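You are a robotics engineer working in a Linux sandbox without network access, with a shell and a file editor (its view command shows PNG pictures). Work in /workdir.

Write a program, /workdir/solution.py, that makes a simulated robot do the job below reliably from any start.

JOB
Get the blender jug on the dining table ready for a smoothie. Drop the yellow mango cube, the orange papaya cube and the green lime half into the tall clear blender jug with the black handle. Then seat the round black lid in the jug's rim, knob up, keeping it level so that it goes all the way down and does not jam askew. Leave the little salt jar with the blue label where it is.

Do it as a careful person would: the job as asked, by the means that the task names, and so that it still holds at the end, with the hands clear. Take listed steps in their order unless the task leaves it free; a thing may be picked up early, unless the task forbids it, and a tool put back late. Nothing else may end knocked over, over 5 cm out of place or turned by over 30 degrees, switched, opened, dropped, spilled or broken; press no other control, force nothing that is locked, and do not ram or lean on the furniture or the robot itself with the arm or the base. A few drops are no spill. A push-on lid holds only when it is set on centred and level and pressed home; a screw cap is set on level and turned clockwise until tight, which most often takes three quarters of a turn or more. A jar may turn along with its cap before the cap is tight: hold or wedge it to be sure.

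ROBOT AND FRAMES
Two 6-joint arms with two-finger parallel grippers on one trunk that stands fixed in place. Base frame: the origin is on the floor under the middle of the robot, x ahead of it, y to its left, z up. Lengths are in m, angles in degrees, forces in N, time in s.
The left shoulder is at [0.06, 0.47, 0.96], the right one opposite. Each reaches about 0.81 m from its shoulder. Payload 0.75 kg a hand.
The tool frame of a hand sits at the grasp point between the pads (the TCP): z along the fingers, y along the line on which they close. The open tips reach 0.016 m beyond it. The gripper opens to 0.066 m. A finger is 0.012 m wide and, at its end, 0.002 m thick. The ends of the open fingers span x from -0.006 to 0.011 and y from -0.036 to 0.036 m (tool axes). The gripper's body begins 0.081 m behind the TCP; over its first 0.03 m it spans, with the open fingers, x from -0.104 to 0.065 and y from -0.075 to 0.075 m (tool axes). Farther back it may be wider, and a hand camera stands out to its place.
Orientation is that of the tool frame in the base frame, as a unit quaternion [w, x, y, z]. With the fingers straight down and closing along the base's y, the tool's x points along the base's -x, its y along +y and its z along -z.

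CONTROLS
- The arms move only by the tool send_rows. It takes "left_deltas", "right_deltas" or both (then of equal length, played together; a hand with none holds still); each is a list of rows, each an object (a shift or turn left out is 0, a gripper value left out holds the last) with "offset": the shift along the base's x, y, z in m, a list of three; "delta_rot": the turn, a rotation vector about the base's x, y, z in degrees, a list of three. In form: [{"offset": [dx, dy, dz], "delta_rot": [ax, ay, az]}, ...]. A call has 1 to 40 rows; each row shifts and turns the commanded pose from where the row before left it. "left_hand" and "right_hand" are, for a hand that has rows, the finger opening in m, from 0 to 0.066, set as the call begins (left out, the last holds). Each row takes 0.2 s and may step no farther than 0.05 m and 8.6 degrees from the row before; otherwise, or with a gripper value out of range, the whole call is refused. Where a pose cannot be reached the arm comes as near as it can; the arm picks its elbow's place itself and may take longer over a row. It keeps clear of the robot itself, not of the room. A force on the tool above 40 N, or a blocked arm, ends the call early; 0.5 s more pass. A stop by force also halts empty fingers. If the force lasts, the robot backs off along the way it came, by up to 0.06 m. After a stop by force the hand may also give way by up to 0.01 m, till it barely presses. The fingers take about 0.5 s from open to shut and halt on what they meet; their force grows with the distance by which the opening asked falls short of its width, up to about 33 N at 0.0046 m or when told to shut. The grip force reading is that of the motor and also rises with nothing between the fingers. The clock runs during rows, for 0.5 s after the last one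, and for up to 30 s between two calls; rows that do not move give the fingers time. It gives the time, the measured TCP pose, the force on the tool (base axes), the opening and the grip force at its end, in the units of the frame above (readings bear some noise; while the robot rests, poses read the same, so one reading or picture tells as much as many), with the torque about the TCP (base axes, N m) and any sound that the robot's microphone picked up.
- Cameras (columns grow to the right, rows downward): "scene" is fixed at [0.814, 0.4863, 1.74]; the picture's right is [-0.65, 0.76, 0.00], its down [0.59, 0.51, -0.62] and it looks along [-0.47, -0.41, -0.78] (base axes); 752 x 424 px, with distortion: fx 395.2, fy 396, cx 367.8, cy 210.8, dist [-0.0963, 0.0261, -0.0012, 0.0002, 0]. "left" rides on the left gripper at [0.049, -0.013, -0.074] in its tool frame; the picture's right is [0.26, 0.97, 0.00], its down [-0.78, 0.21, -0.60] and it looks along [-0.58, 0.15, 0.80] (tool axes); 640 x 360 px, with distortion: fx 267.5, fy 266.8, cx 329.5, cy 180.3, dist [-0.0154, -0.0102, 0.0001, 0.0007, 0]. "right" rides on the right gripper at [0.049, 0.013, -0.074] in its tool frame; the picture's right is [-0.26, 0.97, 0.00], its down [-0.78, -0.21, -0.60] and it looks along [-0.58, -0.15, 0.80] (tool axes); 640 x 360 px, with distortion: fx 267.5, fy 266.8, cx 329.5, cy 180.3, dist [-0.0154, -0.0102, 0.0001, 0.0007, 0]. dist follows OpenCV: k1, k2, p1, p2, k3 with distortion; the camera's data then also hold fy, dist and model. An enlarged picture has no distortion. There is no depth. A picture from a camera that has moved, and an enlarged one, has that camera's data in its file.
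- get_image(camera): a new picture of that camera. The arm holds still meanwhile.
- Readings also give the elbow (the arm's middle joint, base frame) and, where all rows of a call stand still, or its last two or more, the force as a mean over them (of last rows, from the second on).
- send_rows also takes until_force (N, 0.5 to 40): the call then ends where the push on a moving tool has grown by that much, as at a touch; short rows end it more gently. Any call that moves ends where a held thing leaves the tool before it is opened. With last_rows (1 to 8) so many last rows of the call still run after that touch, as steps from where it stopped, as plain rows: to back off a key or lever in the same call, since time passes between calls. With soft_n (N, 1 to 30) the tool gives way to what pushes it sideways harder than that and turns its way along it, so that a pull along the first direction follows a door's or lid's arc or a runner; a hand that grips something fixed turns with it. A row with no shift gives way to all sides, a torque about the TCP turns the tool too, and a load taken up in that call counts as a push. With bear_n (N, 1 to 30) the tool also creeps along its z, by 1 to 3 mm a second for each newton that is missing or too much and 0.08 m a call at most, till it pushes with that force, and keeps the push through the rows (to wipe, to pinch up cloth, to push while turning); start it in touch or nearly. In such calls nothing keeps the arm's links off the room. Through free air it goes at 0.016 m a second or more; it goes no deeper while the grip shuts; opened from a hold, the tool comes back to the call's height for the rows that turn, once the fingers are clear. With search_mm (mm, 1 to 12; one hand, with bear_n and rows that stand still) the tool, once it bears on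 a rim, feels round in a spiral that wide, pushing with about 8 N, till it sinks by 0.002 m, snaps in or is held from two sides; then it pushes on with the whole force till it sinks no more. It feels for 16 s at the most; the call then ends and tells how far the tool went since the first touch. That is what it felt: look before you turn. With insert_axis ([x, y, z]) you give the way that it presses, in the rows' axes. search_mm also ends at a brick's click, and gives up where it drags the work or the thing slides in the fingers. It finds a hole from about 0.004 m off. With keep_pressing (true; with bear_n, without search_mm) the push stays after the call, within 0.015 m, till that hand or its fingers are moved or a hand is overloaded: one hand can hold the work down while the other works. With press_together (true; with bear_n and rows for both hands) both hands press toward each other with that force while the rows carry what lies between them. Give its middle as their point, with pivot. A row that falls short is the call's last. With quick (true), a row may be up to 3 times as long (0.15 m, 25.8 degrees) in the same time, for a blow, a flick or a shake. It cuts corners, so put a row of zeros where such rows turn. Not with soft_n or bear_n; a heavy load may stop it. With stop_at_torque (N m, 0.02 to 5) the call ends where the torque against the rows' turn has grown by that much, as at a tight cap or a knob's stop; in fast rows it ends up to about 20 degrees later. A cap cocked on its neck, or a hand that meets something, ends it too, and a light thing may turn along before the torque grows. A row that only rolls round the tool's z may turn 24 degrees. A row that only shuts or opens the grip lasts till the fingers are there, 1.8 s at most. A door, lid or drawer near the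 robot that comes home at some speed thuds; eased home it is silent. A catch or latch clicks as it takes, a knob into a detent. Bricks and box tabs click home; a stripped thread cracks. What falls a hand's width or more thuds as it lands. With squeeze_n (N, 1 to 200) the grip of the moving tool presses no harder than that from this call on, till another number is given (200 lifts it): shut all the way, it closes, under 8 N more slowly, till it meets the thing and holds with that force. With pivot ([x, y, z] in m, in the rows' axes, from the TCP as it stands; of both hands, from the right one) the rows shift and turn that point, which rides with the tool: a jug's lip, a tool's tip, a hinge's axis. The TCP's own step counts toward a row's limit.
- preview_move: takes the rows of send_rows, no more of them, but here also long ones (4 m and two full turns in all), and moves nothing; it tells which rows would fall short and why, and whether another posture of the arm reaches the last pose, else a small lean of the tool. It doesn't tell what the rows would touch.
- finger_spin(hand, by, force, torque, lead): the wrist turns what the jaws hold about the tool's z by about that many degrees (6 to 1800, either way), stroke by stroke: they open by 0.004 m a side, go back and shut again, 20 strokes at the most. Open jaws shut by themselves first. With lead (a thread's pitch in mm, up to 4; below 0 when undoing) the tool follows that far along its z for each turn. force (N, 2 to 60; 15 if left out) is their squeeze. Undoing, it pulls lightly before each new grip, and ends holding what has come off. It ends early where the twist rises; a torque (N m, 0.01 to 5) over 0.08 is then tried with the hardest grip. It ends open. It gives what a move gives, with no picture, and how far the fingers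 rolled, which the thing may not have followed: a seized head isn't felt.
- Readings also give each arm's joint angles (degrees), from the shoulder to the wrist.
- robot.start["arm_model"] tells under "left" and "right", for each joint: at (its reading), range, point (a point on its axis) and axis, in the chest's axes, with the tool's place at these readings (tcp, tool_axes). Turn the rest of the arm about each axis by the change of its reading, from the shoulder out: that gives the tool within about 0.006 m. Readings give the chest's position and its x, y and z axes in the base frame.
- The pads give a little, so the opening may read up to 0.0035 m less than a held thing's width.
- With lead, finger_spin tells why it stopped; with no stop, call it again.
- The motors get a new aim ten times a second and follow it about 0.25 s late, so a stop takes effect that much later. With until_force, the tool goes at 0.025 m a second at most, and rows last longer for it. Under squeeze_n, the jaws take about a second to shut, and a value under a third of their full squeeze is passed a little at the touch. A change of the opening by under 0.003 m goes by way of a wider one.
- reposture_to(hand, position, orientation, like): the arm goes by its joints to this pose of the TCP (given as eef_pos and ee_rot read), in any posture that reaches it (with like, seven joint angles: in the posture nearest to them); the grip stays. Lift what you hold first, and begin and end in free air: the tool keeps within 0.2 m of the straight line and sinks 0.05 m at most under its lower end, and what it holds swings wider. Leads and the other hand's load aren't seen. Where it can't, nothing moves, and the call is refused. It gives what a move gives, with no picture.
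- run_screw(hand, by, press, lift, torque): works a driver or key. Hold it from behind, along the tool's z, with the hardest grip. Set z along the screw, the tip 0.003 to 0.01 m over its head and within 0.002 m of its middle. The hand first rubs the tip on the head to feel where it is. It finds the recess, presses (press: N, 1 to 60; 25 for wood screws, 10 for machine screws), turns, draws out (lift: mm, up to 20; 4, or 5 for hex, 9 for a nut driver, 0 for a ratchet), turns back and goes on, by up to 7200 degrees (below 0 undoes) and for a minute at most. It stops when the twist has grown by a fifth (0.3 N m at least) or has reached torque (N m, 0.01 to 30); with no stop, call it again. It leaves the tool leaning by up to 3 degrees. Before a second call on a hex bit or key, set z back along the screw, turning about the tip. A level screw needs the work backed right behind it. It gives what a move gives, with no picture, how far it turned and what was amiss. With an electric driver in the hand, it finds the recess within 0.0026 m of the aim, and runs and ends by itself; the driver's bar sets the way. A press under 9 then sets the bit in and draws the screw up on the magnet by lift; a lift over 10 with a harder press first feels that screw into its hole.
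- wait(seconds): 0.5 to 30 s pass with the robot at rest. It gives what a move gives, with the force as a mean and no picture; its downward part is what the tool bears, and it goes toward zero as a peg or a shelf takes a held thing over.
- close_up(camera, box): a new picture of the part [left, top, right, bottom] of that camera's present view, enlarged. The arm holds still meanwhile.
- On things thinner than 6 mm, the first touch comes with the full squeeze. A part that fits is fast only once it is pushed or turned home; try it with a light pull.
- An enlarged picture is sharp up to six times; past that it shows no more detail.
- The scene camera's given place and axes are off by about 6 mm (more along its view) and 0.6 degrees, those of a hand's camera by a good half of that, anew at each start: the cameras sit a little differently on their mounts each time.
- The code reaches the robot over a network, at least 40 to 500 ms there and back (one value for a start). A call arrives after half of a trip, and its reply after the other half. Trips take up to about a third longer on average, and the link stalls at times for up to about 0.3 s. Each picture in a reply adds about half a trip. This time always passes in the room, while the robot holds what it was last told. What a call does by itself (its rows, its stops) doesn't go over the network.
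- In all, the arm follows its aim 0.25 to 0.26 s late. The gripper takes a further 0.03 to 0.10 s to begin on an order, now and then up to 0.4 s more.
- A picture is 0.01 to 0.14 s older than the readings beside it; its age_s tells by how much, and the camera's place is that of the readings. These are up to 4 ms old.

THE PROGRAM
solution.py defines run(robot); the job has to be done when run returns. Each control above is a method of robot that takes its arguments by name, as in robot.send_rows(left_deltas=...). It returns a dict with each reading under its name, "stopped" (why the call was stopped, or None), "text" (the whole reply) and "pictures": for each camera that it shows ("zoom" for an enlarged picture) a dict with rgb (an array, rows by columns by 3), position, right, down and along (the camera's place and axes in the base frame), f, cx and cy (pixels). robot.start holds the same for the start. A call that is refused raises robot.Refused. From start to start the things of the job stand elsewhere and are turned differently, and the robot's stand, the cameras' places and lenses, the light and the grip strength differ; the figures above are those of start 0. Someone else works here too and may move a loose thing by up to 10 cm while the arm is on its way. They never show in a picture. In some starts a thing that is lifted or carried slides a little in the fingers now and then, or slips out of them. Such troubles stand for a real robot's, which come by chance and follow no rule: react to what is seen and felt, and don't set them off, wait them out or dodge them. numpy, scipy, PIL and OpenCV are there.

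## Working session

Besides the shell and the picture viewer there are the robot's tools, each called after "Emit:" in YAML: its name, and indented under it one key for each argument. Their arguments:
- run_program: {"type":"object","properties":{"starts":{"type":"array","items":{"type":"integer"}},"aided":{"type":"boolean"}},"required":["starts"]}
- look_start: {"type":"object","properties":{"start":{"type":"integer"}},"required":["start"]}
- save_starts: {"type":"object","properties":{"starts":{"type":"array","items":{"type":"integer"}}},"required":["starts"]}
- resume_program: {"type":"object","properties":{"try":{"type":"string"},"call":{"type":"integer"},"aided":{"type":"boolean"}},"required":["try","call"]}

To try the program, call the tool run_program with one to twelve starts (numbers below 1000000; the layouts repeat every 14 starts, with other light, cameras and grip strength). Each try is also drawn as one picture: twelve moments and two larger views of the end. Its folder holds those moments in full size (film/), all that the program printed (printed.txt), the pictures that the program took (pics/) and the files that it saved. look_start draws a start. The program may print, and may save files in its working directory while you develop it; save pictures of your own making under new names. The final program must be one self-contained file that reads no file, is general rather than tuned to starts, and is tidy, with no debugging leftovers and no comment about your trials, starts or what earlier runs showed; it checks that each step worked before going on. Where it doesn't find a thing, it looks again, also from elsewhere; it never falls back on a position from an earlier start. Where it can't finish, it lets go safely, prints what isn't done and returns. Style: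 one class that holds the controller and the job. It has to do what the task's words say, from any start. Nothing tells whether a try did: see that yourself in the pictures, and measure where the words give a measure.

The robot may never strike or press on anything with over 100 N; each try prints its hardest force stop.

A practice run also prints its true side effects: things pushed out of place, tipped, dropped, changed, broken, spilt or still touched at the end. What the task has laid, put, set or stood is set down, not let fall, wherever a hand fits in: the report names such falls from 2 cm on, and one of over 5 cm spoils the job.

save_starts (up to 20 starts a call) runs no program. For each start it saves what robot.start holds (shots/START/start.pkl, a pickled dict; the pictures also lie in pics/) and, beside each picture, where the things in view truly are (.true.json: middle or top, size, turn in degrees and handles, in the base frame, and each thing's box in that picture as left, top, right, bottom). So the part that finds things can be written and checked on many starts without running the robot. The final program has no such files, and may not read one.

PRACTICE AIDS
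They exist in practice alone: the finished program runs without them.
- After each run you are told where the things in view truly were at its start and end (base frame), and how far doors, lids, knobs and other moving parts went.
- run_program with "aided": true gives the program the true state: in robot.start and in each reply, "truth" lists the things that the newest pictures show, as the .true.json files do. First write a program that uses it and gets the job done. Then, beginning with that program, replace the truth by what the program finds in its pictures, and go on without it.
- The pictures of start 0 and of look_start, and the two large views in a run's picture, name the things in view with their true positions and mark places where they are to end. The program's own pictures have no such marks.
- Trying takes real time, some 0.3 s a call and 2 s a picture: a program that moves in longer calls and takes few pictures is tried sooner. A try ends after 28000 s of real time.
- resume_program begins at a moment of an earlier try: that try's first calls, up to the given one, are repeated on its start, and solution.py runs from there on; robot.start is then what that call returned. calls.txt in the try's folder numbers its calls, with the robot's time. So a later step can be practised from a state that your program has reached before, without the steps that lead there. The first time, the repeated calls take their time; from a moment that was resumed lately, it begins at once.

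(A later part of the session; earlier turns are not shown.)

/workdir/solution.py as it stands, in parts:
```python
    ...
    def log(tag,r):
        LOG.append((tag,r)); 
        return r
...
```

View /workdir/pics/b.png

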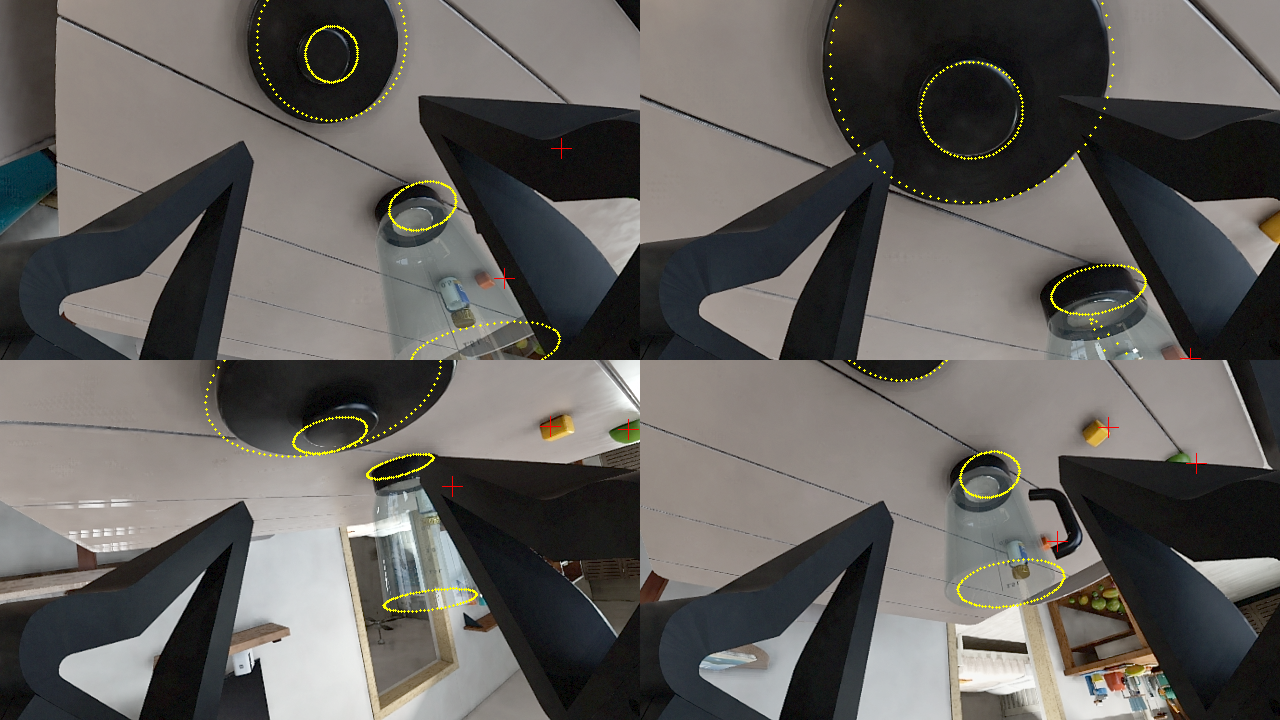

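```bash
cd /workdir; cat > dev/base.py <<'EOF'
import numpy as np, pickle, time
from scipy.spatial.transform import Rotation as Rot
def q2R(q): return Rot.from_quat([q[1],q[2],q[3],q[0]]).as_matrix()
def Rz(a): c,s=np.cos(a),np.sin(a); return np.array([[c,-s,0],[s,c,0],[0,0,1.]])
def Ry(a): c,s=np.cos(a),np.sin(a); return np.array([[c,0,s],[0,1,0],[-s,0,c]])
D=np.pi/180
def tool(az,tilt,roll=0): return Rz(az)@Ry(np.pi-tilt)@Rz(roll)
SH={'left':np.array([.06,.47,.96]),'right':np.array([.06,-.47,.96])}
L1=np.hypot(.3,.06); A1=np.arctan2(.06,.3); L2=.3; L3=.1997
def fk(h,q):
    R=Rz(q[0])@Ry(q[1]); e=SH[h]+R@[.06,0,.3]; R=R@Ry(q[2]); w=e+R[:,2]*L2
    R=R@Rz(q[3])@Ry(q[4])@Rz(q[5]); return w+L3*R[:,2],R
def ik(h,p,R):
    w=p-L3*R[:,2]-SH[h]; r=np.hypot(w[0],w[1]); d=np.hypot(r,w[2])
    if d>L1+L2-1e-4: return None
    q0=np.arctan2(w[1],w[0]); b=np.arccos((d*d-L1*L1-L2*L2)/(2*L1*L2))
    a=np.arctan2(r,w[2])-np.arctan2(L2*np.sin(b),L1+L2*np.cos(b))
    q1=a-A1; q2=b+A1
    M=(Rz(q0)@Ry(q1+q2)).T@R
    q3=np.arctan2(M[1,2],M[0,2]) if np.hypot(M[1,2],M[0,2])>1e-6 else 0
    if abs(q3)>np.pi/2: q3-=np.sign(q3)*np.pi
    N=Rz(-q3)@M; q4=np.arctan2(N[0,2],N[2,2]); N=Ry(-q4)@N
    return np.array([q0,q1,q2,q3,q4,np.arctan2(N[1,0],N[0,0])])
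class B:
    def __init__(s,robot):
        s.r=robot; s.st=robot.start; s.log=[('start',robot.start,None)]
        s.cmd={h:(np.array(s.st[h+'_eef_pos']),q2R(s.st[h+'_ee_rot'])) for h in SH}
        s.T={}; s.upd(s.st)
    def upd(s,r):
        for t in r.get('truth') or []: s.T[t['name']]=t
    def pos(s,h): return np.array(s.st[h+'_eef_pos'])
    def rot(s,h): return q2R(s.st[h+'_ee_rot'])
    def az(s,h,p): return np.arctan2(p[1]-SH[h][1],p[0]-SH[h][0])
    def send(s,h,poses,w=None,tag='',hold=1,**kw):
        rows=[]; p0,R0=s.cmd[h]
        for p,R in poses:
            rows.append({'offset':(p-p0).tolist(),'delta_rot':Rot.from_matrix(R@R0.T).as_rotvec(degrees=True).tolist()}); p0,R0=p,R
        rows+=[{'offset':[0,0,0]}]*hold
        kw[h+'_deltas']=rows
        if w is not None: kw[h+'_hand']=w
        r=s.r.send_rows(**kw); s.cmd[h]=(p0,R0); s.st=r; s.upd(r); s.log.append(('go'+tag,r,(h,p0,R0)))
        print(f"{tag:10s} t {r['time']:.1f} pos",s.pos(h),'err',np.round(1e3*(s.pos(h)-p0),1),np.round(Rot.from_matrix(s.rot(h)@R0.T).as_rotvec(degrees=True),1),'F',r[h+'_ft_force'],'w',r[h+'_gripper_width'],r[h+'_finger_force'],r['stopped'] or '', [k+':'+str(r[k]) for k in r if 'sound' in k or 'micro' in k or 'hear' in k] or '')
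        if r['stopped']: print(r['text']); s.cmd[h]=(s.pos(h),s.rot(h))
        return r
    def line(s,h,p,R=None,step=.03,**kw):
        p0,R0=s.cmd[h]; R=R0 if R is None else R; p=np.array(p,float)
        rv=Rot.from_matrix(R@R0.T).as_rotvec()
        n=int(max(1,np.ceil(np.linalg.norm(p-p0)/step),np.ceil(np.linalg.norm(rv)/(7*D))))
        return s.send(h,[(p0+(p-p0)*k/n,Rot.from_rotvec(rv*k/n).as_matrix()@R0) for k in range(1,n+1)],**kw)
    def jmove(s,h,p,R,**kw):
        p0,R0=s.cmd[h]; a=ik(h,p0,R0); b=ik(h,np.array(p),R)
        n=2
        while True:
            P=[fk(h,a+(b-a)*k/n) for k in range(n+1)]
            if all(np.linalg.norm(x[0]-y[0])<.04 and Rot.from_matrix(x[1]@y[1].T).magnitude()<8*D for x,y in zip(P,P[1:])): break
            n+=1
        return s.send(h,P[1:],**kw)
    def settle(s,h,p,tol=.0015,n=4,tag='settle'):
        for i in range(n):
            e=p-s.pos(h)
            if np.abs(e).max()<tol: break
            s.line(h,s.cmd[h][0]+e,tag=tag,hold=0)
    def grip(s,h,w,**kw): return s.send(h,[],w=w,hold=3,tag='grip',**kw)
    def pic(s,c,tag=''):
        r=s.r.get_image(camera=c); s.upd(r); s.log.append(('pic'+tag,r,dict(s.st,pictures=None))); return r['pictures'][c]
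    def zoom(s,c,box,tag=''):
        r=s.r.close_up(camera=c,box=[int(b) for b in box]); s.upd(r); s.log.append(('zoom'+c+tag,r,dict(s.st,pictures=None))); return r['pictures']['zoom']
    def zoomat(s,c,pic,P,rad,tag=''):
        v=np.array(P)-pic['position']; z=v@pic['along']; u=pic['f']*(v@pic['right'])/z+pic['cx']; w=pic['f']*(v@pic['down'])/z+pic['cy']; k=pic['f']*rad/z
        H,W=pic['rgb'].shape[:2]
        return s.zoom(c,[max(0,u-k),max(0,w-k),min(W,u+k),min(H,w+k)],tag)
    def mintilt(s,h,p,lim=.595):
        for t in range(0,90):
            R=tool(s.az(h,p),t*D)
            if np.linalg.norm(p-L3*R[:,2]-SH[h])<lim: return t*D
    def jug(s):
        t=s.T['blender jug']; y=t['yaw']*D; return np.array(t['centre'][:2]+[1.025])-.025*np.array([np.cos(y),np.sin(y),0])
    def show(s,n): t=s.T[n]; print('   TRUE',n,t['centre'],'yaw',t['yaw'],'tilt',t['tilt'],t['foot_top_z'],t.get('handles',''))
    def save(s): pickle.dump(s.log,open('log.pkl','wb'))
EOF
cat > dev/explore2.py <<'EOF'
def run(robot):
    b=B(robot)
    try: job(b)
    finally: b.save()
def job(b):
    sc=b.st['pictures']['scene']; Z=np.array([0,0,1.])
    b.zoomat('scene',sc,b.pos('left')+.1*Z,.16,'hand')
    h='left'
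    for name in ['lime half','mango chunk']:
        t=b.T[name]; c=np.array(t['centre']); a=b.az(h,c)
        if name!='lime half':
            y=t['yaw']*D; a=a+((y-a+np.pi/4)%(np.pi/2)-np.pi/4)
        R=tool(a,0 if name=='lime half' else 10*D)
        g=np.array([c[0],c[1],.82+.016+.003])
        b.jmove(h,g+.12*Z,R,tag='hover',w=.066); b.pic(h,'f120')
        b.line(h,g+.045*Z,tag='low'); b.settle(h,g+.045*Z); b.pic(h,'f45')
        b.line(h,b.cmd[h][0]-.045*Z,step=.01,tag='down'); b.settle(h,g); b.pic(h,'f0')
        b.zoomat('scene',sc,c+.02*Z,.07,'f0')
        for k in range(3): b.line(h,b.cmd[h][0]-.003*Z,tag='probe')
        b.grip(h,0); b.pic(h,'fgrip'); b.show(name)
        b.line(h,b.cmd[h][0]+.06*Z,step=.015,tag='lift'); b.pic(h,'flift'); b.show(name)
        p=b.cmd[h][0].copy(); p[2]=1.09; b.jmove(h,p,tool(b.az(h,p),max(20*D,b.mintilt(h,p))),tag='up'); b.pic(h,'fup')
        j=b.jug()+.045*Z; b.jmove(h,j,tool(b.az(h,j),b.mintilt(h,j)),tag='jug'); b.pic(h,'fjug'); b.zoomat('scene',sc,b.jug()-.06*Z,.17,'fjug'); b.show(name)
        b.grip(h,.066); b.zoomat('scene',sc,b.jug()-.06*Z,.17,'fdrop'); b.show(name); print(b.st['text'][-300:])
        b.jmove(h,p,tool(b.az(h,p),max(10*D,b.mintilt(h,p))),tag='back')
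    j=b.jug(); a=b.az(h,j); u=np.array([np.cos(a),np.sin(a),0])
    b.jmove(h,j-.22*u+.11*Z,tool(a,25*D),tag='watch'); lp=b.pic(h,'watch'); b.zoomat(h,lp,j-.08*Z,.15,'watch')
    h='right'; c=np.array(b.T['blender lid']['handles'][0]); a=b.az(h,c); u=np.array([np.cos(a),np.sin(a),0])
    th=b.mintilt(h,j+.06*Z); print('tilt',th/D); R=tool(a,th)
    g=c+.005*u+.003*Z-.012*R[:,2]
    b.jmove(h,g+.1*Z-.05*u,R,tag='hover'); b.pic(h,'l100')
    b.line(h,g+.03*Z,tag='low'); b.settle(h,g+.03*Z); b.pic(h,'l30')
    b.line(h,b.cmd[h][0]-.03*Z,step=.01,tag='down'); b.settle(h,g); b.pic(h,'l0'); b.zoomat('scene',sc,c,.09,'l0'); b.show('blender lid')
    b.grip(h,0); b.pic(h,'lgrip'); b.show('blender lid')
    b.line(h,b.cmd[h][0]+.05*Z,step=.01,tag='lift'); b.pic(h,'llift'); b.show('blender lid')
    p=b.cmd[h][0].copy(); p[2]=1.09; b.line(h,p,tag='up'); b.pic(h,'lup'); b.show('blender lid')
    k=j+.06*Z-.007*np.array([np.cos(b.az(h,j)),np.sin(b.az(h,j)),0]); b.jmove(h,k,tool(b.az(h,k),th),tag='over'); b.pic(h,'lover'); b.show('blender lid')
    b.zoomat('scene',sc,j,.11,'over'); lp=b.pic('left','over'); b.zoomat('left',lp,j,.11,'over')
    a=b.az('left',j); u=np.array([np.cos(a),np.sin(a),0])
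    b.jmove('left',j-.19*u-.0*Z,tool(a,55*D),tag='side'); lp=b.pic('left','side'); b.zoomat('left',lp,j+.02*Z,.08,'side')
    b.jmove('left',j-.19*u-.07*Z,tool(a,65*D),tag='side2'); lp=b.pic('left','below'); b.zoomat('left',lp,j+.02*Z,.08,'below')
    b.jmove('left',j-.22*u+.11*Z,tool(a,25*D),tag='watch'); lp=b.pic('left','watch')
EOF
cat dev/base.py dev/explore2.py > solution.py
```

```text
(no output)
```

Emit:
run_program:
  starts: [7]
  aided: true

```text
start 7: the program ran to its end; ended at 71 s after 81 calls; force stops 1, the hardest at 40 N; side effects: blender jug was pushed out of place; blender lid is still touched; picture: runs/003_start7/film.png
truly, at the start (base frame, m): mango chunk middle [0.387, 0.042, 0.831], turned -136.0 degrees; blender jug middle [0.595, -0.005, 0.923], turned 98.0 degrees; papaya chunk middle [0.606, 0.314, 0.831], turned -27.0 degrees; lime half middle [0.295, 0.272, 0.833], turned -129.0 degrees; blender lid middle [0.406, -0.207, 0.839], turned 79.0 degrees
truly, at the end (base frame, m): mango chunk middle [0.544, -0.047, 0.858], turned 160.0 degrees; blender jug middle [0.587, -0.037, 0.923], turned 60.0 degrees; papaya chunk middle [0.606, 0.314, 0.831], turned -27.0 degrees; lime half middle [0.316, 0.204, 0.833], turned -130.0 degrees; blender lid middle [0.567, -0.058, 1.05], turned 79.0 degrees; salt jar middle [0.64, 0.2, 0.862], turned 180.0 degrees
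4] 
es: [0.0, -19.2, 0.0, 90.8, 0.0, 109.0, -0.1]
right_elbow: [0.0192, -0.4708, 1.2636]
left joints allow a turn about the tool's z of: [170.0, -170.0]
chest position: [0.0002, 0.0001, 0.96]
chest axes: [[1.0, 0.0, 0.0], [0.0, 1.0, 0.0], [0.0, 0.0, 1.0]]
heard: thud
stops so far: 1, the hardest at 40 N
back       t 48.0 pos [0.3917 0.0361 1.0695] err [  8.3  -2.2 -20.5] [2.  0.8 0.4] F [13.9, -17.6, 6.9] w 0.0656 0.2  
watch      t 49.4 pos [0.4282 0.0951 1.1175] err [  7.1  -3.9 -17.5] [2.  1.3 0. ] F [16.6, -18.8, 11.9] w 0.0656 0.1  
tilt 42.0
hover      t 52.4 pos [ 0.3632 -0.2412  0.9676] err [-0.6 -2.1  2.7] [ 0.1 -0.   0. ] F [2.2, -0.9, 8.3] w 0.066 0.1  
low        t 53.9 pos [ 0.3969 -0.2124  0.8913] err [-6.7 -3.6 -3.6] [-0.4  0.7  0.3] F [-10.3, -7.8, 2.8] w 0.066 0.1  
settle     t 54.7 pos [ 0.4044 -0.2075  0.8959] err [-5.9 -2.2 -2.6] [-0.1  0.3  0.1] F [-10.8, -7.4, -0.2] w 0.066 0.1  
down       t 56.4 pos [ 0.409  -0.206   0.8712] err [-1.3 -0.7  2.7] [ 0.  -0.1 -0.2] F [3.0, 1.3, 6.8] w 0.066 0.1  
settle     t 57.1 pos [ 0.4045 -0.2096  0.8651] err [-0.4 -1.5  2.8] [ 0.1  0.  -0.2] F [3.4, 2.2, 6.7] w 0.066 0.1  
   TRUE blender lid [0.406, -0.207, 0.839] yaw 79.0 tilt 0 [0.82, 0.859] [[0.406, -0.207, 0.853]]
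grip       t 58.8 pos [ 0.4038 -0.2092  0.8649] err [-1.1 -1.1  2.6] [ 0.1 -0.3 -0. ] F [0.1, -0.9, 6.5] w 0.0499 32.7  
   TRUE blender lid [0.402, -0.202, 0.839] yaw 79.0 tilt 0 [0.82, 0.859] [[0.402, -0.202, 0.853]]
lift       t 60.9 pos [ 0.3996 -0.2131  0.8953] err [ -5.3  -5.  -17. ] [-1.3  1.6 -0.2] F [-0.1, -1.8, -12.7] w 0.0496 32.7  
   TRUE blender lid [0.396, -0.206, 0.87] yaw 79.0 tilt 1 [0.849, 0.892] [[0.397, -0.206, 0.884]]
up         t 63.0 pos [ 0.4051 -0.208   1.0721] err [  0.2   0.1 -17.9] [-1.3  1.5 -0.2] F [0.9, 0.5, -10.6] w 0.0496 32.3  
   TRUE blender lid [0.404, -0.204, 1.047] yaw 78.0 tilt 1 [1.026, 1.068] [[0.405, -0.204, 1.061]]
over       t 65.3 pos [ 0.5679 -0.0644  1.0748] err [ -1.1  -1.4 -10.2] [-0.7  0.9 -0.3] F [-23.5, -17.9, -13.2] w 0.0496 33.1  
   TRUE blender lid [0.567, -0.059, 1.049] yaw 79.0 tilt 0 [1.029, 1.069] [[0.567, -0.059, 1.063]]
side       t 67.3 pos [0.448  0.0782 1.0068] err [  6.    0.7 -18.2] [1.7 1.  0.5] F [12.2, -10.1, 0.2] w 0.0656 0.2  
side2      t 68.7 pos [0.4454 0.0781 0.9557] err [3.4 0.6 0.7] [ 0.1 -0.2  0.1] F [1.8, -1.4, 6.5] w 0.0656 0.0  
watch      t 71.3 pos [0.4247 0.1002 1.1315] err [ 3.6  1.2 -3.5] [ 0.5 -0.3  0.1] F [-14.7, 13.7, -12.5] w 0.0656 0.0
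```

```bash
cd /workdir; grep -E " t [0-9]|TRUE|stop|heard" runs/003_start7/printed.txt | head -52 | cut -c1-210
```

```text
hover      t 2.5 pos [0.2948 0.2729 0.9632] err [-0.2  0.9  4.2] [-0.2 -0.6 -0. ] F [1.6, 0.9, 6.8] w 0.0659 0.0  
low        t 4.0 pos [0.2953 0.2729 0.8879] err [0.3 0.9 3.9] [-0.2 -0.6 -0.1] F [3.1, 0.1, 6.3] w 0.0659 0.1  
settle     t 4.8 pos [0.2951 0.2716 0.8838] err [0.4 0.5 3.7] [-0.2 -0.6 -0.1] F [2.8, -1.5, 7.1] w 0.0659 0.0  
down       t 6.6 pos [0.294  0.2717 0.8386] err [-0.7  0.6  3.5] [-0.2 -0.6 -0.1] F [2.6, -1.6, 7.5] w 0.0659 0.0  
probe      t 7.9 pos [0.294  0.2716 0.8363] err [-0.7  0.5  4.2] [-0.3 -0.8  0.1] F [2.3, 0.3, 11.2] w 0.0659 0.2  
probe      t 8.8 pos [0.2943 0.2716 0.8362] err [-0.4  0.5  7.1] [-0.2 -0.9  0.5] F [0.3, 1.4, 21.6] w 0.0658 0.0  
probe      t 9.8 pos [0.2948 0.2717 0.8362] err [ 0.1  0.6 10.1] [-0.2 -0.9  0.6] F [-3.8, 2.3, 31.8] w 0.0658 0.1  
grip       t 10.7 pos [0.2981 0.2748 0.836 ] err [3.4 3.7 9.9] [-0.2 -1.3  0.7] F [-3.9, -0.6, 0.6] w 0.0395 0.0 stopped in row 1 (left hand): the force on the tool passed its limit at 40 N (the readings are fr
stops so far: 1, the hardest at 40 N
stopped in row 1 (left hand): the force on the tool passed its limit at 40 N (the readings are from after the stop); the commanded pose is now the measured one
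   TRUE lime half [0.316, 0.204, 0.833] yaw -130.0 tilt 0 [0.82, 0.847] 
lift       t 12.5 pos [0.297  0.2791 0.8887] err [-1.1  4.3 -7.3] [1.3 0.9 0. ] F [-1.1, -0.7, -10.5] w 0.0398 0.1  
   TRUE lime half [0.316, 0.204, 0.833] yaw -130.0 tilt 0 [0.82, 0.847] 
up         t 14.6 pos [0.3027 0.2748 1.0835] err [ 4.6  0.  -6.5] [ 1.2  0.7 -0.1] F [0.6, -2.6, -8.2] w 0.0398 0.1  
jug        t 18.3 pos [ 0.6029 -0.027   1.0599] err [  4.4   2.8 -10.1] [1.2 0.5 0.3] F [-19.8, 19.5, -4.9] w 0.0398 0.2  
   TRUE lime half [0.316, 0.204, 0.833] yaw -130.0 tilt 0 [0.82, 0.847] 
grip       t 19.9 pos [ 0.6037 -0.0279  1.0578] err [  5.2   1.9 -12.2] [0.8 0.2 0.5] F [9.4, -8.7, 5.8] w 0.0659 0.0  
   TRUE lime half [0.316, 0.204, 0.833] yaw -130.0 tilt 0 [0.82, 0.847] 
stops so far: 1, the hardest at 40 N
back       t 23.8 pos [0.305  0.2725 1.0867] err [ 6.9 -2.3 -3.3] [ 0.6 -0.1  0.2] F [10.6, -7.7, 4.1] w 0.0659 0.1  
hover      t 26.2 pos [0.3883 0.0478 0.9552] err [ 1.3  5.8 -3.8] [0.8 0.1 0.1] F [-10.9, 15.5, -2.7] w 0.0659 0.0  
low        t 27.7 pos [0.3902 0.0455 0.8846] err [3.2 3.5 0.6] [ 0.2 -0.5  0.1] F [2.3, -3.3, 5.9] w 0.0659 0.1  
settle     t 28.5 pos [0.3871 0.0436 0.8813] err [ 3.3  5.1 -2.1] [ 0.4 -0.2  0.2] F [-7.4, 10.1, 1.6] w 0.0659 0.2  
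settle     t 29.2 pos [0.387  0.0423 0.8822] err [ 3.3  5.4 -3.9] [ 0.4 -0.3  0.1] F [-11.3, 16.6, -1.3] w 0.0659 0.1  
settle     t 30.2 pos [0.3871 0.0408 0.8847] err [ 3.4  4.2 -3.2] [ 0.3 -0.4  0.2] F [-8.3, 13.5, -0.4] w 0.0659 0.2  
down       t 32.1 pos [0.3873 0.0403 0.8437] err [3.6 3.7 0.8] [ 0.2 -0.4  0.2] F [3.4, -1.5, 5.8] w 0.0659 0.1  
settle     t 32.9 pos [0.3869 0.0409 0.8393] err [3.5 2.6 1.1] [ 0.  -0.5  0.1] F [3.6, -1.7, 5.6] w 0.0659 0.0  
probe      t 34.1 pos [0.3868 0.0409 0.8366] err [3.4 2.6 1.4] [ 0.2 -0.5  0.1] F [1.7, -2.4, 6.0] w 0.066 0.1  
probe      t 35.1 pos [0.387  0.0409 0.8365] err [3.6 2.6 4.3] [ 0.1 -0.6  0.3] F [-1.1, 1.6, 10.1] w 0.066 0.0  
probe      t 36.1 pos [0.3872 0.0407 0.8365] err [3.8 2.4 7.3] [ 0.  -0.7  0.5] F [-0.5, 0.7, 14.8] w 0.066 0.1  
grip       t 37.7 pos [0.3939 0.0449 0.8359] err [10.5  6.6  6.7] [ 0.1 -1.2  0.7] F [6.0, -1.0, 14.5] w 0.027 33.0  
   TRUE mango chunk [0.391, 0.047, 0.831] yaw -133.0 tilt 1 [0.82, 0.843] 
lift       t 39.6 pos [0.3856 0.0452 0.8647] err [  2.2   6.9 -24.5] [2.2 0.7 0.4] F [-0.3, 0.8, -9.1] w 0.0269 32.9  
   TRUE mango chunk [0.382, 0.047, 0.86] yaw -133.0 tilt 3 [0.848, 0.872] 
up         t 41.7 pos [0.3888 0.0352 1.0666] err [  5.4  -3.1 -23.4] [2.3 1.1 0.4] F [-1.8, -0.1, -8.7] w 0.0269 32.9  
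jug        t 44.0 pos [ 0.6004 -0.031   1.0601] err [ 1.9 -1.2 -9.9] [1.1 0.6 0.3] F [-21.8, 20.3, -5.0] w 0.0269 33.1  
   TRUE mango chunk [0.604, -0.029, 1.058] yaw -132.0 tilt 51 [1.041, 1.075] 
grip       t 45.6 pos [ 0.6011 -0.0317  1.062 ] err [ 2.6 -1.9 -8. ] [0.5 0.4 0.2] F [-15.4, 12.3, -2.9] w 0.0656 0.0  ['heard:thud']
   TRUE mango chunk [0.568, -0.04, 0.859] yaw -166.0 tilt 21 [0.843, 0.874] 
heard: thud
stops so far: 1, the hardest at 40 N
back       t 48.0 pos [0.3917 0.0361 1.0695] err [  8.3  -2.2 -20.5] [2.  0.8 0.4] F [13.9, -17.6, 6.9] w 0.0656 0.2  
watch      t 49.4 pos [0.4282 0.0951 1.1175] err [  7.1  -3.9 -17.5] [2.  1.3 0. ] F [16.6, -18.8, 11.9] w 0.0656 0.1  
hover      t 52.4 pos [ 0.3632 -0.2412  0.9676] err [-0.6 -2.1  2.7] [ 0.1 -0.   0. ] F [2.2, -0.9, 8.3] w 0.066 0.1  
low        t 53.9 pos [ 0.3969 -0.2124  0.8913] err [-6.7 -3.6 -3.6] [-0.4  0.7  0.3] F [-10.3, -7.8, 2.8] w 0.066 0.1  
settle     t 54.7 pos [ 0.4044 -0.2075  0.8959] err [-5.9 -2.2 -2.6] [-0.1  0.3  0.1] F [-10.8, -7.4, -0.2] w 0.066 0.1  
down       t 56.4 pos [ 0.409  -0.206   0.8712] err [-1.3 -0.7  2.7] [ 0.  -0.1 -0.2] F [3.0, 1.3, 6.8] w 0.066 0.1  
settle     t 57.1 pos [ 0.4045 -0.2096  0.8651] err [-0.4 -1.5  2.8] [ 0.1  0.  -0.2] F [3.4, 2.2, 6.7] w 0.066 0.1  
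   TRUE blender lid [0.406, -0.207, 0.839] yaw 79.0 tilt 0 [0.82, 0.859] [[0.406, -0.207, 0.853]]
grip       t 58.8 pos [ 0.4038 -0.2092  0.8649] err [-1.1 -1.1  2.6] [ 0.1 -0.3 -0. ] F [0.1, -0.9, 6.5] w 0.0499 32.7  
   TRUE blender lid [0.402, -0.202, 0.839] yaw 79.0 tilt 0 [0.82, 0.859] [[0.402, -0.202, 0.853]]
lift       t 60.9 pos [ 0.3996 -0.2131  0.8953] err [ -5.3  -5.  -17. ] [-1.3  1.6 -0.2] F [-0.1, -1.8, -12.7] w 0.0496 32.7  
```

View /workdir/runs/003_start7/film.png

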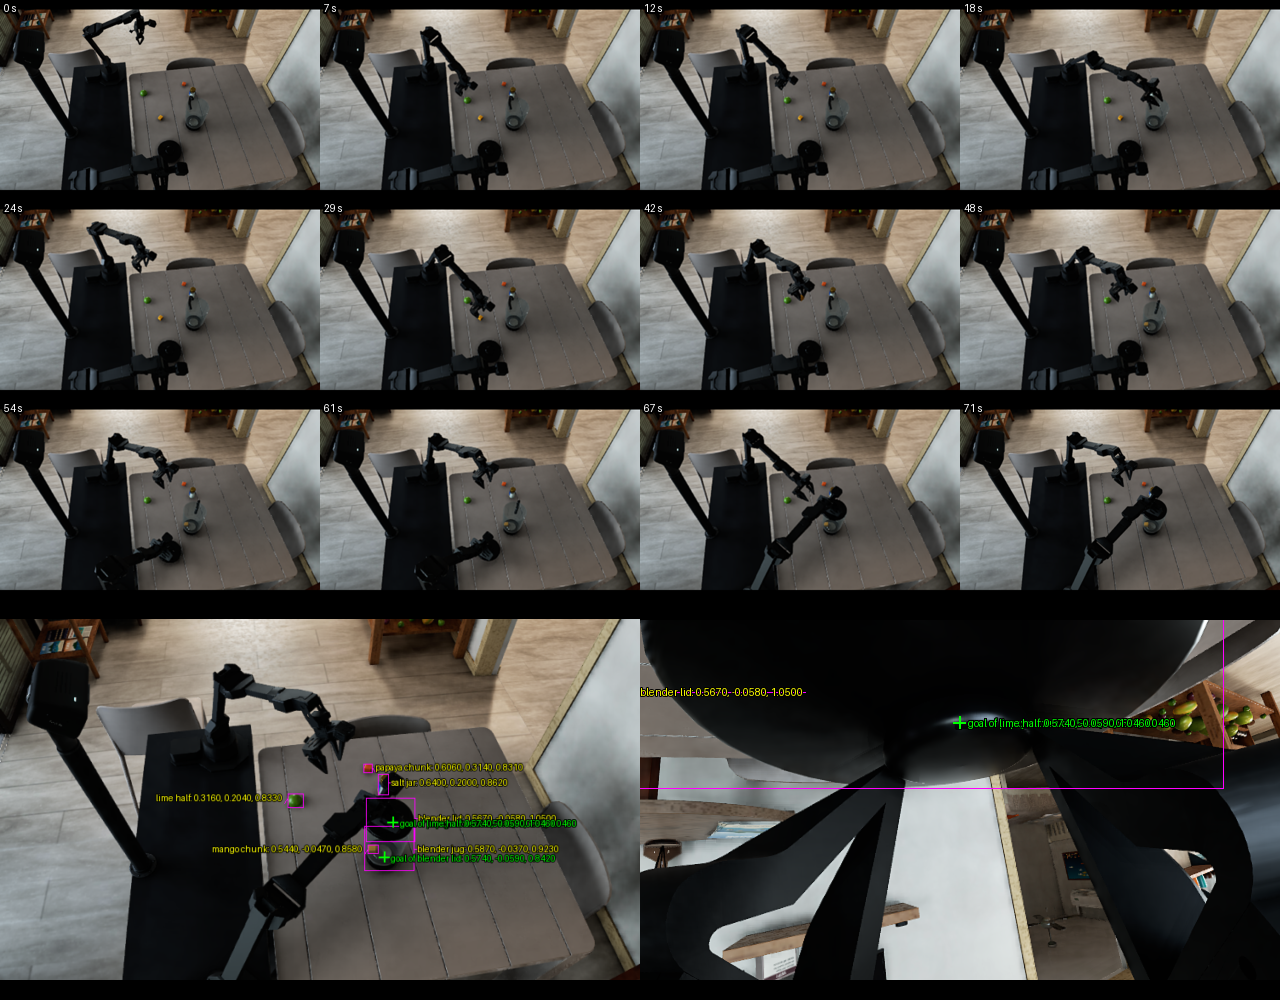

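```bash
cd /workdir; python3 -c "
import pickle,cv2,numpy as np,sys
L=pickle.load(open('runs/003_start7/log.pkl','rb'))
last=None
for t,r,x in L:
    T={a['name']:a for a in r.get('truth',[])}
    cur=[(n[:11],T[n]['centre'],T[n]['yaw'],T[n]['tilt']) for n in ('blender jug','lime half') if n in T]
    if cur!=last: print(t,r.get('time'),cur)
    last=cur
print([t for t,r,x in L if t.startswith('zoom')])
print([a for a in L[-1][1]['truth'] if 'salt' in a['name']])
g=lambda a:(255*(a[:,:,::-1]/255.)**0.6).astype(np.uint8)
Z={}
for t,r,x in L:
    if t.startswith('zoom'): Z[t]=g(r['pictures']['zoom']['rgb'])
ks=['zoomscenehand','zoomscenefjug','zoomscenefdrop','zoomleftwatch','zoomscenel0','zoomleftover','zoomleftside','zoomleftbelow']
o=[cv2.resize(Z[k],(752,421)) for k in ks]
cv2.imwrite('pics/a.png',np.vstack([np.hstack(o[i:i+2]) for i in range(0,8,2)]))
"
```

```text
start 0.0 [('blender jug', [0.595, -0.005, 0.923], 98.0, 0), ('lime half', [0.295, 0.272, 0.833], -129.0, 0)]
golow 4.0 [('blender jug', [0.595, -0.005, 0.923], 98.0, 0), ('lime half', [0.311, 0.22, 0.834], -129.0, 0)]
gosettle 4.8 [('blender jug', [0.595, -0.005, 0.923], 98.0, 0), ('lime half', [0.316, 0.204, 0.833], -130.0, 0)]
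goback 48.0 [('blender jug', [0.587, -0.037, 0.923], 60.0, 0), ('lime half', [0.316, 0.204, 0.833], -130.0, 0)]
['zoomscenehand', 'zoomscenef0', 'zoomscenefjug', 'zoomscenefdrop', 'zoomscenef0', 'zoomscenefjug', 'zoomscenefdrop', 'zoomleftwatch', 'zoomscenel0', 'zoomsceneover', 'zoomleftover', 'zoomleftside', 'zoomleftbelow']
[{'name': 'salt jar', 'centre': [0.64, 0.2, 0.862], 'size': [0.044, 0.044, 0.085], 'yaw': 180.0, 'tilt': 0, 'foot_top_z': [0.82, 0.905]}]
```

View /workdir/pics/a.png

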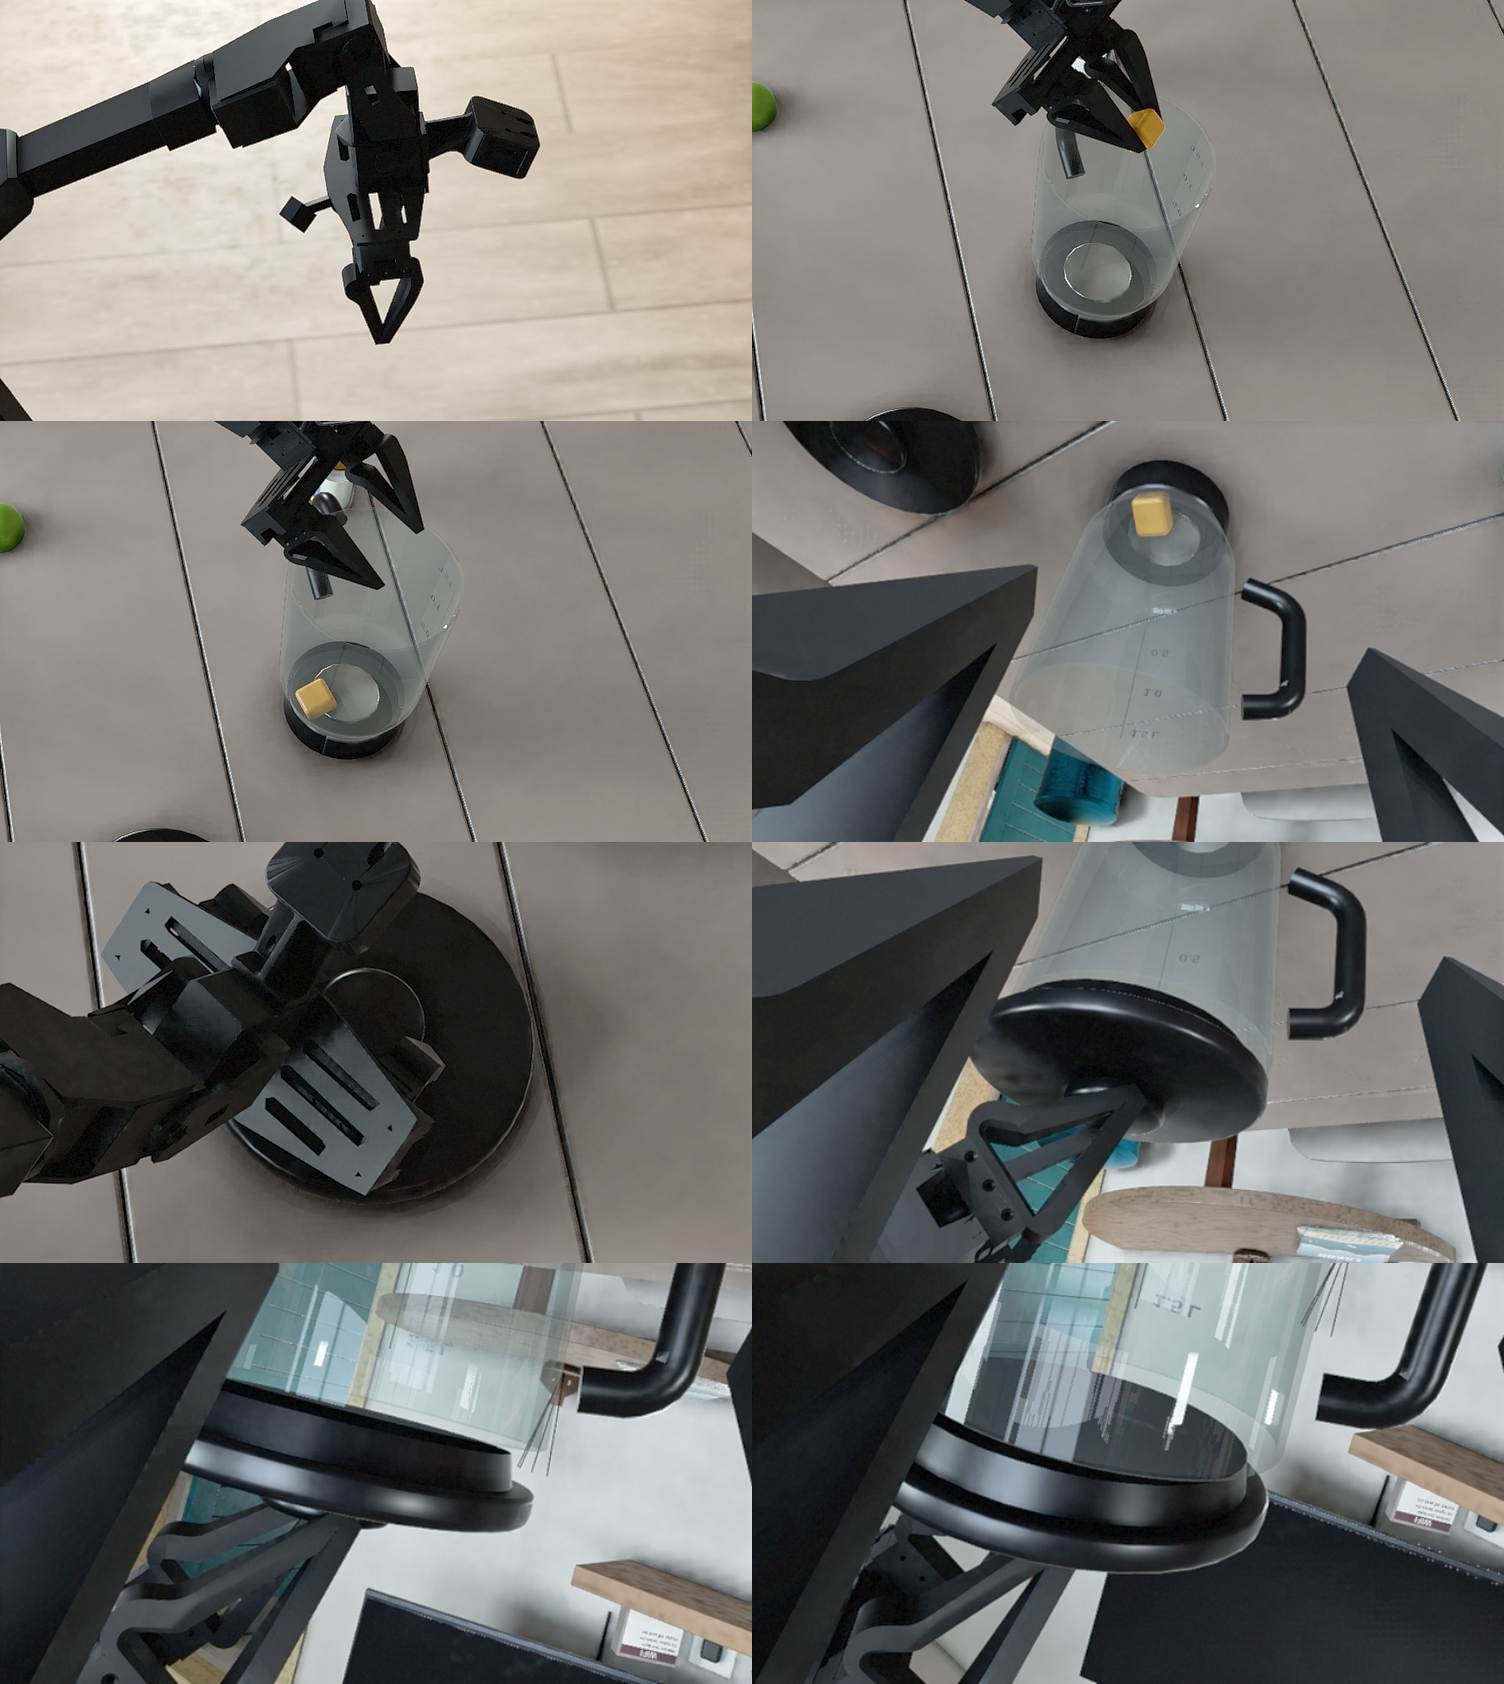

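```bash
cd /workdir; tail -3 runs/003_start7/calls.txt; cat > dev/explore3.py <<'EOF'
def run(robot):
    b=B(robot)
    try: job(b)
    finally: b.save()
def job(b):
    h='right'; Z=np.array([0,0,1.])
    b.st=robot_wait=b.r.wait(seconds=.5); b.upd(b.st); b.cmd={k:(b.pos(k),b.rot(k)) for k in SH}
    def st():
        t=b.T['blender lid']; j=b.jug(); c=np.array(t['centre'])
        print('      lid-jug',np.round(1e3*(c-j),1),'tilt',t['tilt'],t['foot_top_z'],'jug',np.round(j[:2],4),b.T['blender jug']['tilt'],b.T['blender jug']['yaw'])
        return c-j
    def down(n):
        for i in range(n):
            b.line(h,b.cmd[h][0]-.004*Z,hold=0,tag='down'); st()
    def align(off):
        for i in range(4):
            e=st(); d=np.array([off[0]-e[0],off[1]-e[1],0])
            if np.abs(d).max()<.0011: break
            b.line(h,b.cmd[h][0]+d,hold=0,tag='align')
    c0=b.cmd[h][0].copy()
    st(); down(7)
    b.line(h,b.cmd[h][0]+.035*Z,step=.01,tag='up'); 
    b.line(h,b.cmd[h][0]-.012*Z,step=.01,tag='down'); align((0,0)); down(7)
    lp=b.pic('left'); b.zoomat('left',lp,b.jug(),.11,'in')
    b.grip(h,.066); st(); b.line(h,b.cmd[h][0]+.05*Z,step=.01,tag='up'); st(); b.zoomat('left',lp,b.jug(),.11,'end')
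EOF
cat dev/base.py dev/explore3.py | sed 's/^    def __init__(s,robot):/    def __init__(s,robot):\n        robot.start.update(robot.wait(seconds=.5))/' > solution.py
```

```text
79 68.9 s close_up
80 71.3 s send_rows
81 71.4 s get_image
```

Emit:
resume_program:
  try: "runs/003_start7"
  call: 80
  aided: true

```text
start 7: the program ran to its end; ended at 93 s after 25 calls; force stops 1, the hardest at 40 N; side effects: blender jug was pushed out of place; picture: runs/004_start7/film.png
truly, at the start (base frame, m): mango chunk middle [0.387, 0.042, 0.831], turned -136.0 degrees; blender jug middle [0.595, -0.005, 0.923], turned 98.0 degrees; papaya chunk middle [0.606, 0.314, 0.831], turned -27.0 degrees; lime half middle [0.295, 0.272, 0.833], turned -129.0 degrees; blender lid middle [0.406, -0.207, 0.839], turned 79.0 degrees
truly, at the end (base frame, m): mango chunk middle [0.544, -0.047, 0.858], turned 160.0 degrees; blender jug middle [0.586, -0.037, 0.923], turned 60.0 degrees; papaya chunk middle [0.606, 0.314, 0.831], turned -27.0 degrees; lime half middle [0.316, 0.204, 0.833], turned -130.0 degrees; blender lid middle [0.577, -0.058, 1.032], turned 81.0 degrees; salt jar middle [0.64, 0.2, 0.862], turned 180.0 degrees
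 -1.3 -0.1] [-0.1 -0.1 -0.1] F [-25.2, -19.6, -14.5] w 0.0498 32.2  
down       t 81.7 pos [ 0.5711 -0.063   1.0651] err [ 3.1  0.3 -5. ] [-0.1  0.1 -0. ] F [20.1, 15.3, 11.2] w 0.0498 31.9  
      lid-jug [-5.5 -0.3 15. ] tilt 6 [1.009, 1.071] jug [ 0.5735 -0.0587] 0 60.0
align      t 82.5 pos [ 0.5723 -0.0624  1.07  ] err [-1.2  0.6 -0.1] [-0.1 -0.1  0.2] F [-25.2, -18.7, -12.7] w 0.0498 32.5  
      lid-jug [-3.5  0.7 20. ] tilt 6 [1.014, 1.075] jug [ 0.5735 -0.0587] 0 60.0
align      t 83.3 pos [ 0.5762 -0.0631  1.0701] err [-0.8  0.5  0. ] [-0.  -0.2  0.2] F [-26.2, -18.8, -13.6] w 0.0498 32.7  
      lid-jug [ 0.5 -0.3 20. ] tilt 6 [1.015, 1.075] jug [ 0.5735 -0.0587] 0 60.0
down       t 84.2 pos [ 0.5767 -0.0625  1.0693] err [-0.3  1.1  3.2] [ 0.  -0.3  0.2] F [7.8, 5.9, 7.8] w 0.0498 32.4  
      lid-jug [ 0.5 -0.3 19. ] tilt 6 [1.014, 1.074] jug [ 0.5735 -0.0587] 0 60.0
down       t 85.0 pos [ 0.5779 -0.0621  1.0639] err [0.9 1.5 1.8] [ 0.2 -0.4  0.2] F [12.2, 11.8, 10.4] w 0.0498 32.1  
      lid-jug [ 1.5  0.7 14. ] tilt 6 [1.009, 1.069] jug [ 0.5735 -0.0587] 0 60.0
down       t 85.7 pos [ 0.5787 -0.0618  1.0587] err [1.7 1.8 0.6] [ 0.2 -0.4  0.2] F [15.8, 13.8, 11.7] w 0.0498 31.8  
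      lid-jug [2.5 0.7 9. ] tilt 2 [1.011, 1.056] jug [ 0.5745 -0.0577] 1 60.0
down       t 86.5 pos [ 0.5792 -0.0623  1.0577] err [2.2 1.3 3.6] [ 0.3 -0.7  0.3] F [19.0, 16.1, 15.9] w 0.0498 31.5  
      lid-jug [3.5 0.7 7. ] tilt 0 [1.012, 1.053] jug [ 0.5745 -0.0577] 0 60.0
down       t 87.3 pos [ 0.5789 -0.0626  1.0575] err [1.9 1.  7.4] [ 0.5 -0.9  0.3] F [18.4, 14.9, 17.4] w 0.0498 32.3  
      lid-jug [2.5 1.7 7. ] tilt 0 [1.012, 1.052] jug [ 0.5745 -0.0587] 0 60.0
down       t 88.1 pos [ 0.5789 -0.0624  1.0575] err [ 1.9  1.2 11.4] [ 0.7 -1.2  0.2] F [18.4, 13.8, 18.5] w 0.0495 31.5  
      lid-jug [2.5 0.7 7. ] tilt 0 [1.012, 1.052] jug [ 0.5745 -0.0577] 0 60.0
down       t 88.9 pos [ 0.5784 -0.0631  1.0572] err [ 1.4  0.5 15.1] [ 0.9 -1.5  0.3] F [16.1, 14.6, 18.1] w 0.0495 32.2  
      lid-jug [3.5 1.7 7. ] tilt 0 [1.013, 1.052] jug [ 0.5735 -0.0587] 0 60.0
grip       t 91.4 pos [ 0.5785 -0.0632  1.0574] err [ 1.5  0.4 15.3] [ 1.  -1.6  0.3] F [-4.7, -3.7, -3.1] w 0.0657 0.2  
      lid-jug [3.5 0.7 7. ] tilt 0 [1.013, 1.052] jug [ 0.5735 -0.0587] 0 60.0
up         t 93.3 pos [ 0.5773 -0.064   1.0943] err [ 0.3 -0.4  2.2] [ 0.2 -0.6  0.4] F [-26.0, -20.5, -13.3] w 0.0657 0.1  
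      lid-jug [3.5 0.7 7. ] tilt 0 [1.013, 1.052] jug [ 0.5735 -0.0587] 0 60.0
```

```bash
cd /workdir; head -24 runs/004_start7/printed.txt | cut -c1-170; python3 -c "
import pickle,cv2,numpy as np,sys
sys.path.insert(0,'dev')
from base import *
L=pickle.load(open('runs/003_start7/log.pkl','rb'))
G=[(t,r,x) for t,r,x in L if t.startswith('go')]
for i,(t,r,x) in enumerate(G):
    if t=='goback' and r['time']>40:
        a=ik('left',*G[i-1][2][1:]); b=ik('left',*x[1:])
        for k in np.linspace(0,1,9):
            p,R=fk('left',a+(b-a)*k); print(np.round(p,3),np.round(p+R@[.065,0,-.074],3),np.round(np.degrees(np.arccos(-R[2,2]))))
g=lambda a:(255*(a[:,:,::-1]/255.)**0.6).astype(np.uint8)
L=pickle.load(open('runs/004_start7/log.pkl','rb'))
cv2.imwrite('pics/a.png',np.hstack([g(r['pictures']['zoom']['rgb']) for t,r,x in L if t.startswith('zoom')]))
"
```

```text
      lid-jug [-7.5  0.7 25. ] tilt 0 [1.03, 1.069] jug [ 0.5745 -0.0587] 0 60.0
down       t 74.3 pos [ 0.5689 -0.0627  1.0741] err [0.9 0.6 3. ] [ 0.1 -0.2  0. ] F [7.6, 5.5, 6.8] w 0.0498 33.1  
      lid-jug [-6.5  1.7 23. ] tilt 0 [1.029, 1.068] jug [ 0.5745 -0.0587] 0 60.0
down       t 75.0 pos [ 0.5698 -0.0614  1.069 ] err [1.8 1.9 1.9] [ 0.6 -0.3 -0.2] F [19.7, 16.6, 16.0] w 0.0498 32.9  
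      lid-jug [-6.5  2.7 19. ] tilt 2 [1.021, 1.067] jug [ 0.5745 -0.0587] 0 60.0
down       t 75.8 pos [ 0.5701 -0.0609  1.0684] err [2.1 2.4 5.3] [ 1.1 -0.5 -0.3] F [21.5, 17.3, 16.7] w 0.0498 32.7  
      lid-jug [-5.5  2.7 18. ] tilt 3 [1.019, 1.068] jug [ 0.5735 -0.0587] 0 60.0
down       t 76.6 pos [ 0.5697 -0.0608  1.0677] err [1.7 2.5 8.6] [ 1.6 -0.6 -0.5] F [20.3, 16.7, 16.7] w 0.0497 32.5  
      lid-jug [-6.5  2.7 17. ] tilt 4 [1.016, 1.069] jug [ 0.5735 -0.0587] 0 60.0
down       t 77.4 pos [ 0.5698 -0.0604  1.0666] err [ 1.8  2.9 11.5] [ 1.9 -0.6 -0.7] F [20.3, 17.0, 18.2] w 0.0497 32.6  
      lid-jug [-6.5  3.7 17. ] tilt 5 [1.013, 1.071] jug [ 0.5735 -0.0587] 1 60.0
down       t 78.2 pos [ 0.5706 -0.0624  1.0645] err [ 2.6  0.9 13.4] [ 1.7 -1.1 -0.7] F [20.4, 16.5, 17.9] w 0.0498 32.3  
      lid-jug [-5.5  1.7 15. ] tilt 6 [1.01, 1.069] jug [ 0.5735 -0.0587] 0 60.0
down       t 79.0 pos [ 0.5709 -0.0625  1.0645] err [ 2.9  0.8 17.4] [ 2.  -1.6 -0.6] F [20.3, 15.3, 19.7] w 0.0498 32.2  
      lid-jug [-5.5  1.7 15. ] tilt 6 [1.01, 1.069] jug [ 0.5735 -0.0587] 0 60.0
up         t 80.5 pos [ 0.5693 -0.0646  1.082 ] err [ 1.3 -1.3 -0.1] [-0.1 -0.1 -0.1] F [-25.2, -19.6, -14.5] w 0.0498 32.2  
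down       t 81.7 pos [ 0.5711 -0.063   1.0651] err [ 3.1  0.3 -5. ] [-0.1  0.1 -0. ] F [20.1, 15.3, 11.2] w 0.0498 31.9  
      lid-jug [-5.5 -0.3 15. ] tilt 6 [1.009, 1.071] jug [ 0.5735 -0.0587] 0 60.0
align      t 82.5 pos [ 0.5723 -0.0624  1.07  ] err [-1.2  0.6 -0.1] [-0.1 -0.1  0.2] F [-25.2, -18.7, -12.7] w 0.0498 32.5  
      lid-jug [-3.5  0.7 20. ] tilt 6 [1.014, 1.075] jug [ 0.5735 -0.0587] 0 60.0
align      t 83.3 pos [ 0.5762 -0.0631  1.0701] err [-0.8  0.5  0. ] [-0.  -0.2  0.2] F [-26.2, -18.8, -13.6] w 0.0498 32.7  
      lid-jug [ 0.5 -0.3 20. ] tilt 6 [1.015, 1.075] jug [ 0.5735 -0.0587] 0 60.0
down       t 84.2 pos [ 0.5767 -0.0625  1.0693] err [-0.3  1.1  3.2] [ 0.  -0.3  0.2] F [7.8, 5.9, 7.8] w 0.0498 32.4  
      lid-jug [ 0.5 -0.3 19. ] tilt 6 [1.014, 1.074] jug [ 0.5735 -0.0587] 0 60.0
[ 0.598 -0.03   1.07 ] [0.528 0.035 1.047] 62.0
[ 0.575 -0.03   1.067] [0.505 0.038 1.055] 56.0
[ 0.55  -0.027  1.066] [0.48  0.043 1.064] 50.0
[ 0.523 -0.022  1.065] [0.456 0.049 1.075] 43.0
[ 0.496 -0.014  1.067] [0.431 0.057 1.087] 37.0
[ 0.468 -0.005  1.07 ] [0.407 0.067 1.1  ] 31.0
[0.44  0.008 1.075] [0.383 0.077 1.115] 24.0
[0.412 0.022 1.081] [0.359 0.089 1.131] 18.0
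[0.383 0.038 1.09 ] [0.336 0.101 1.149] 12.0
```

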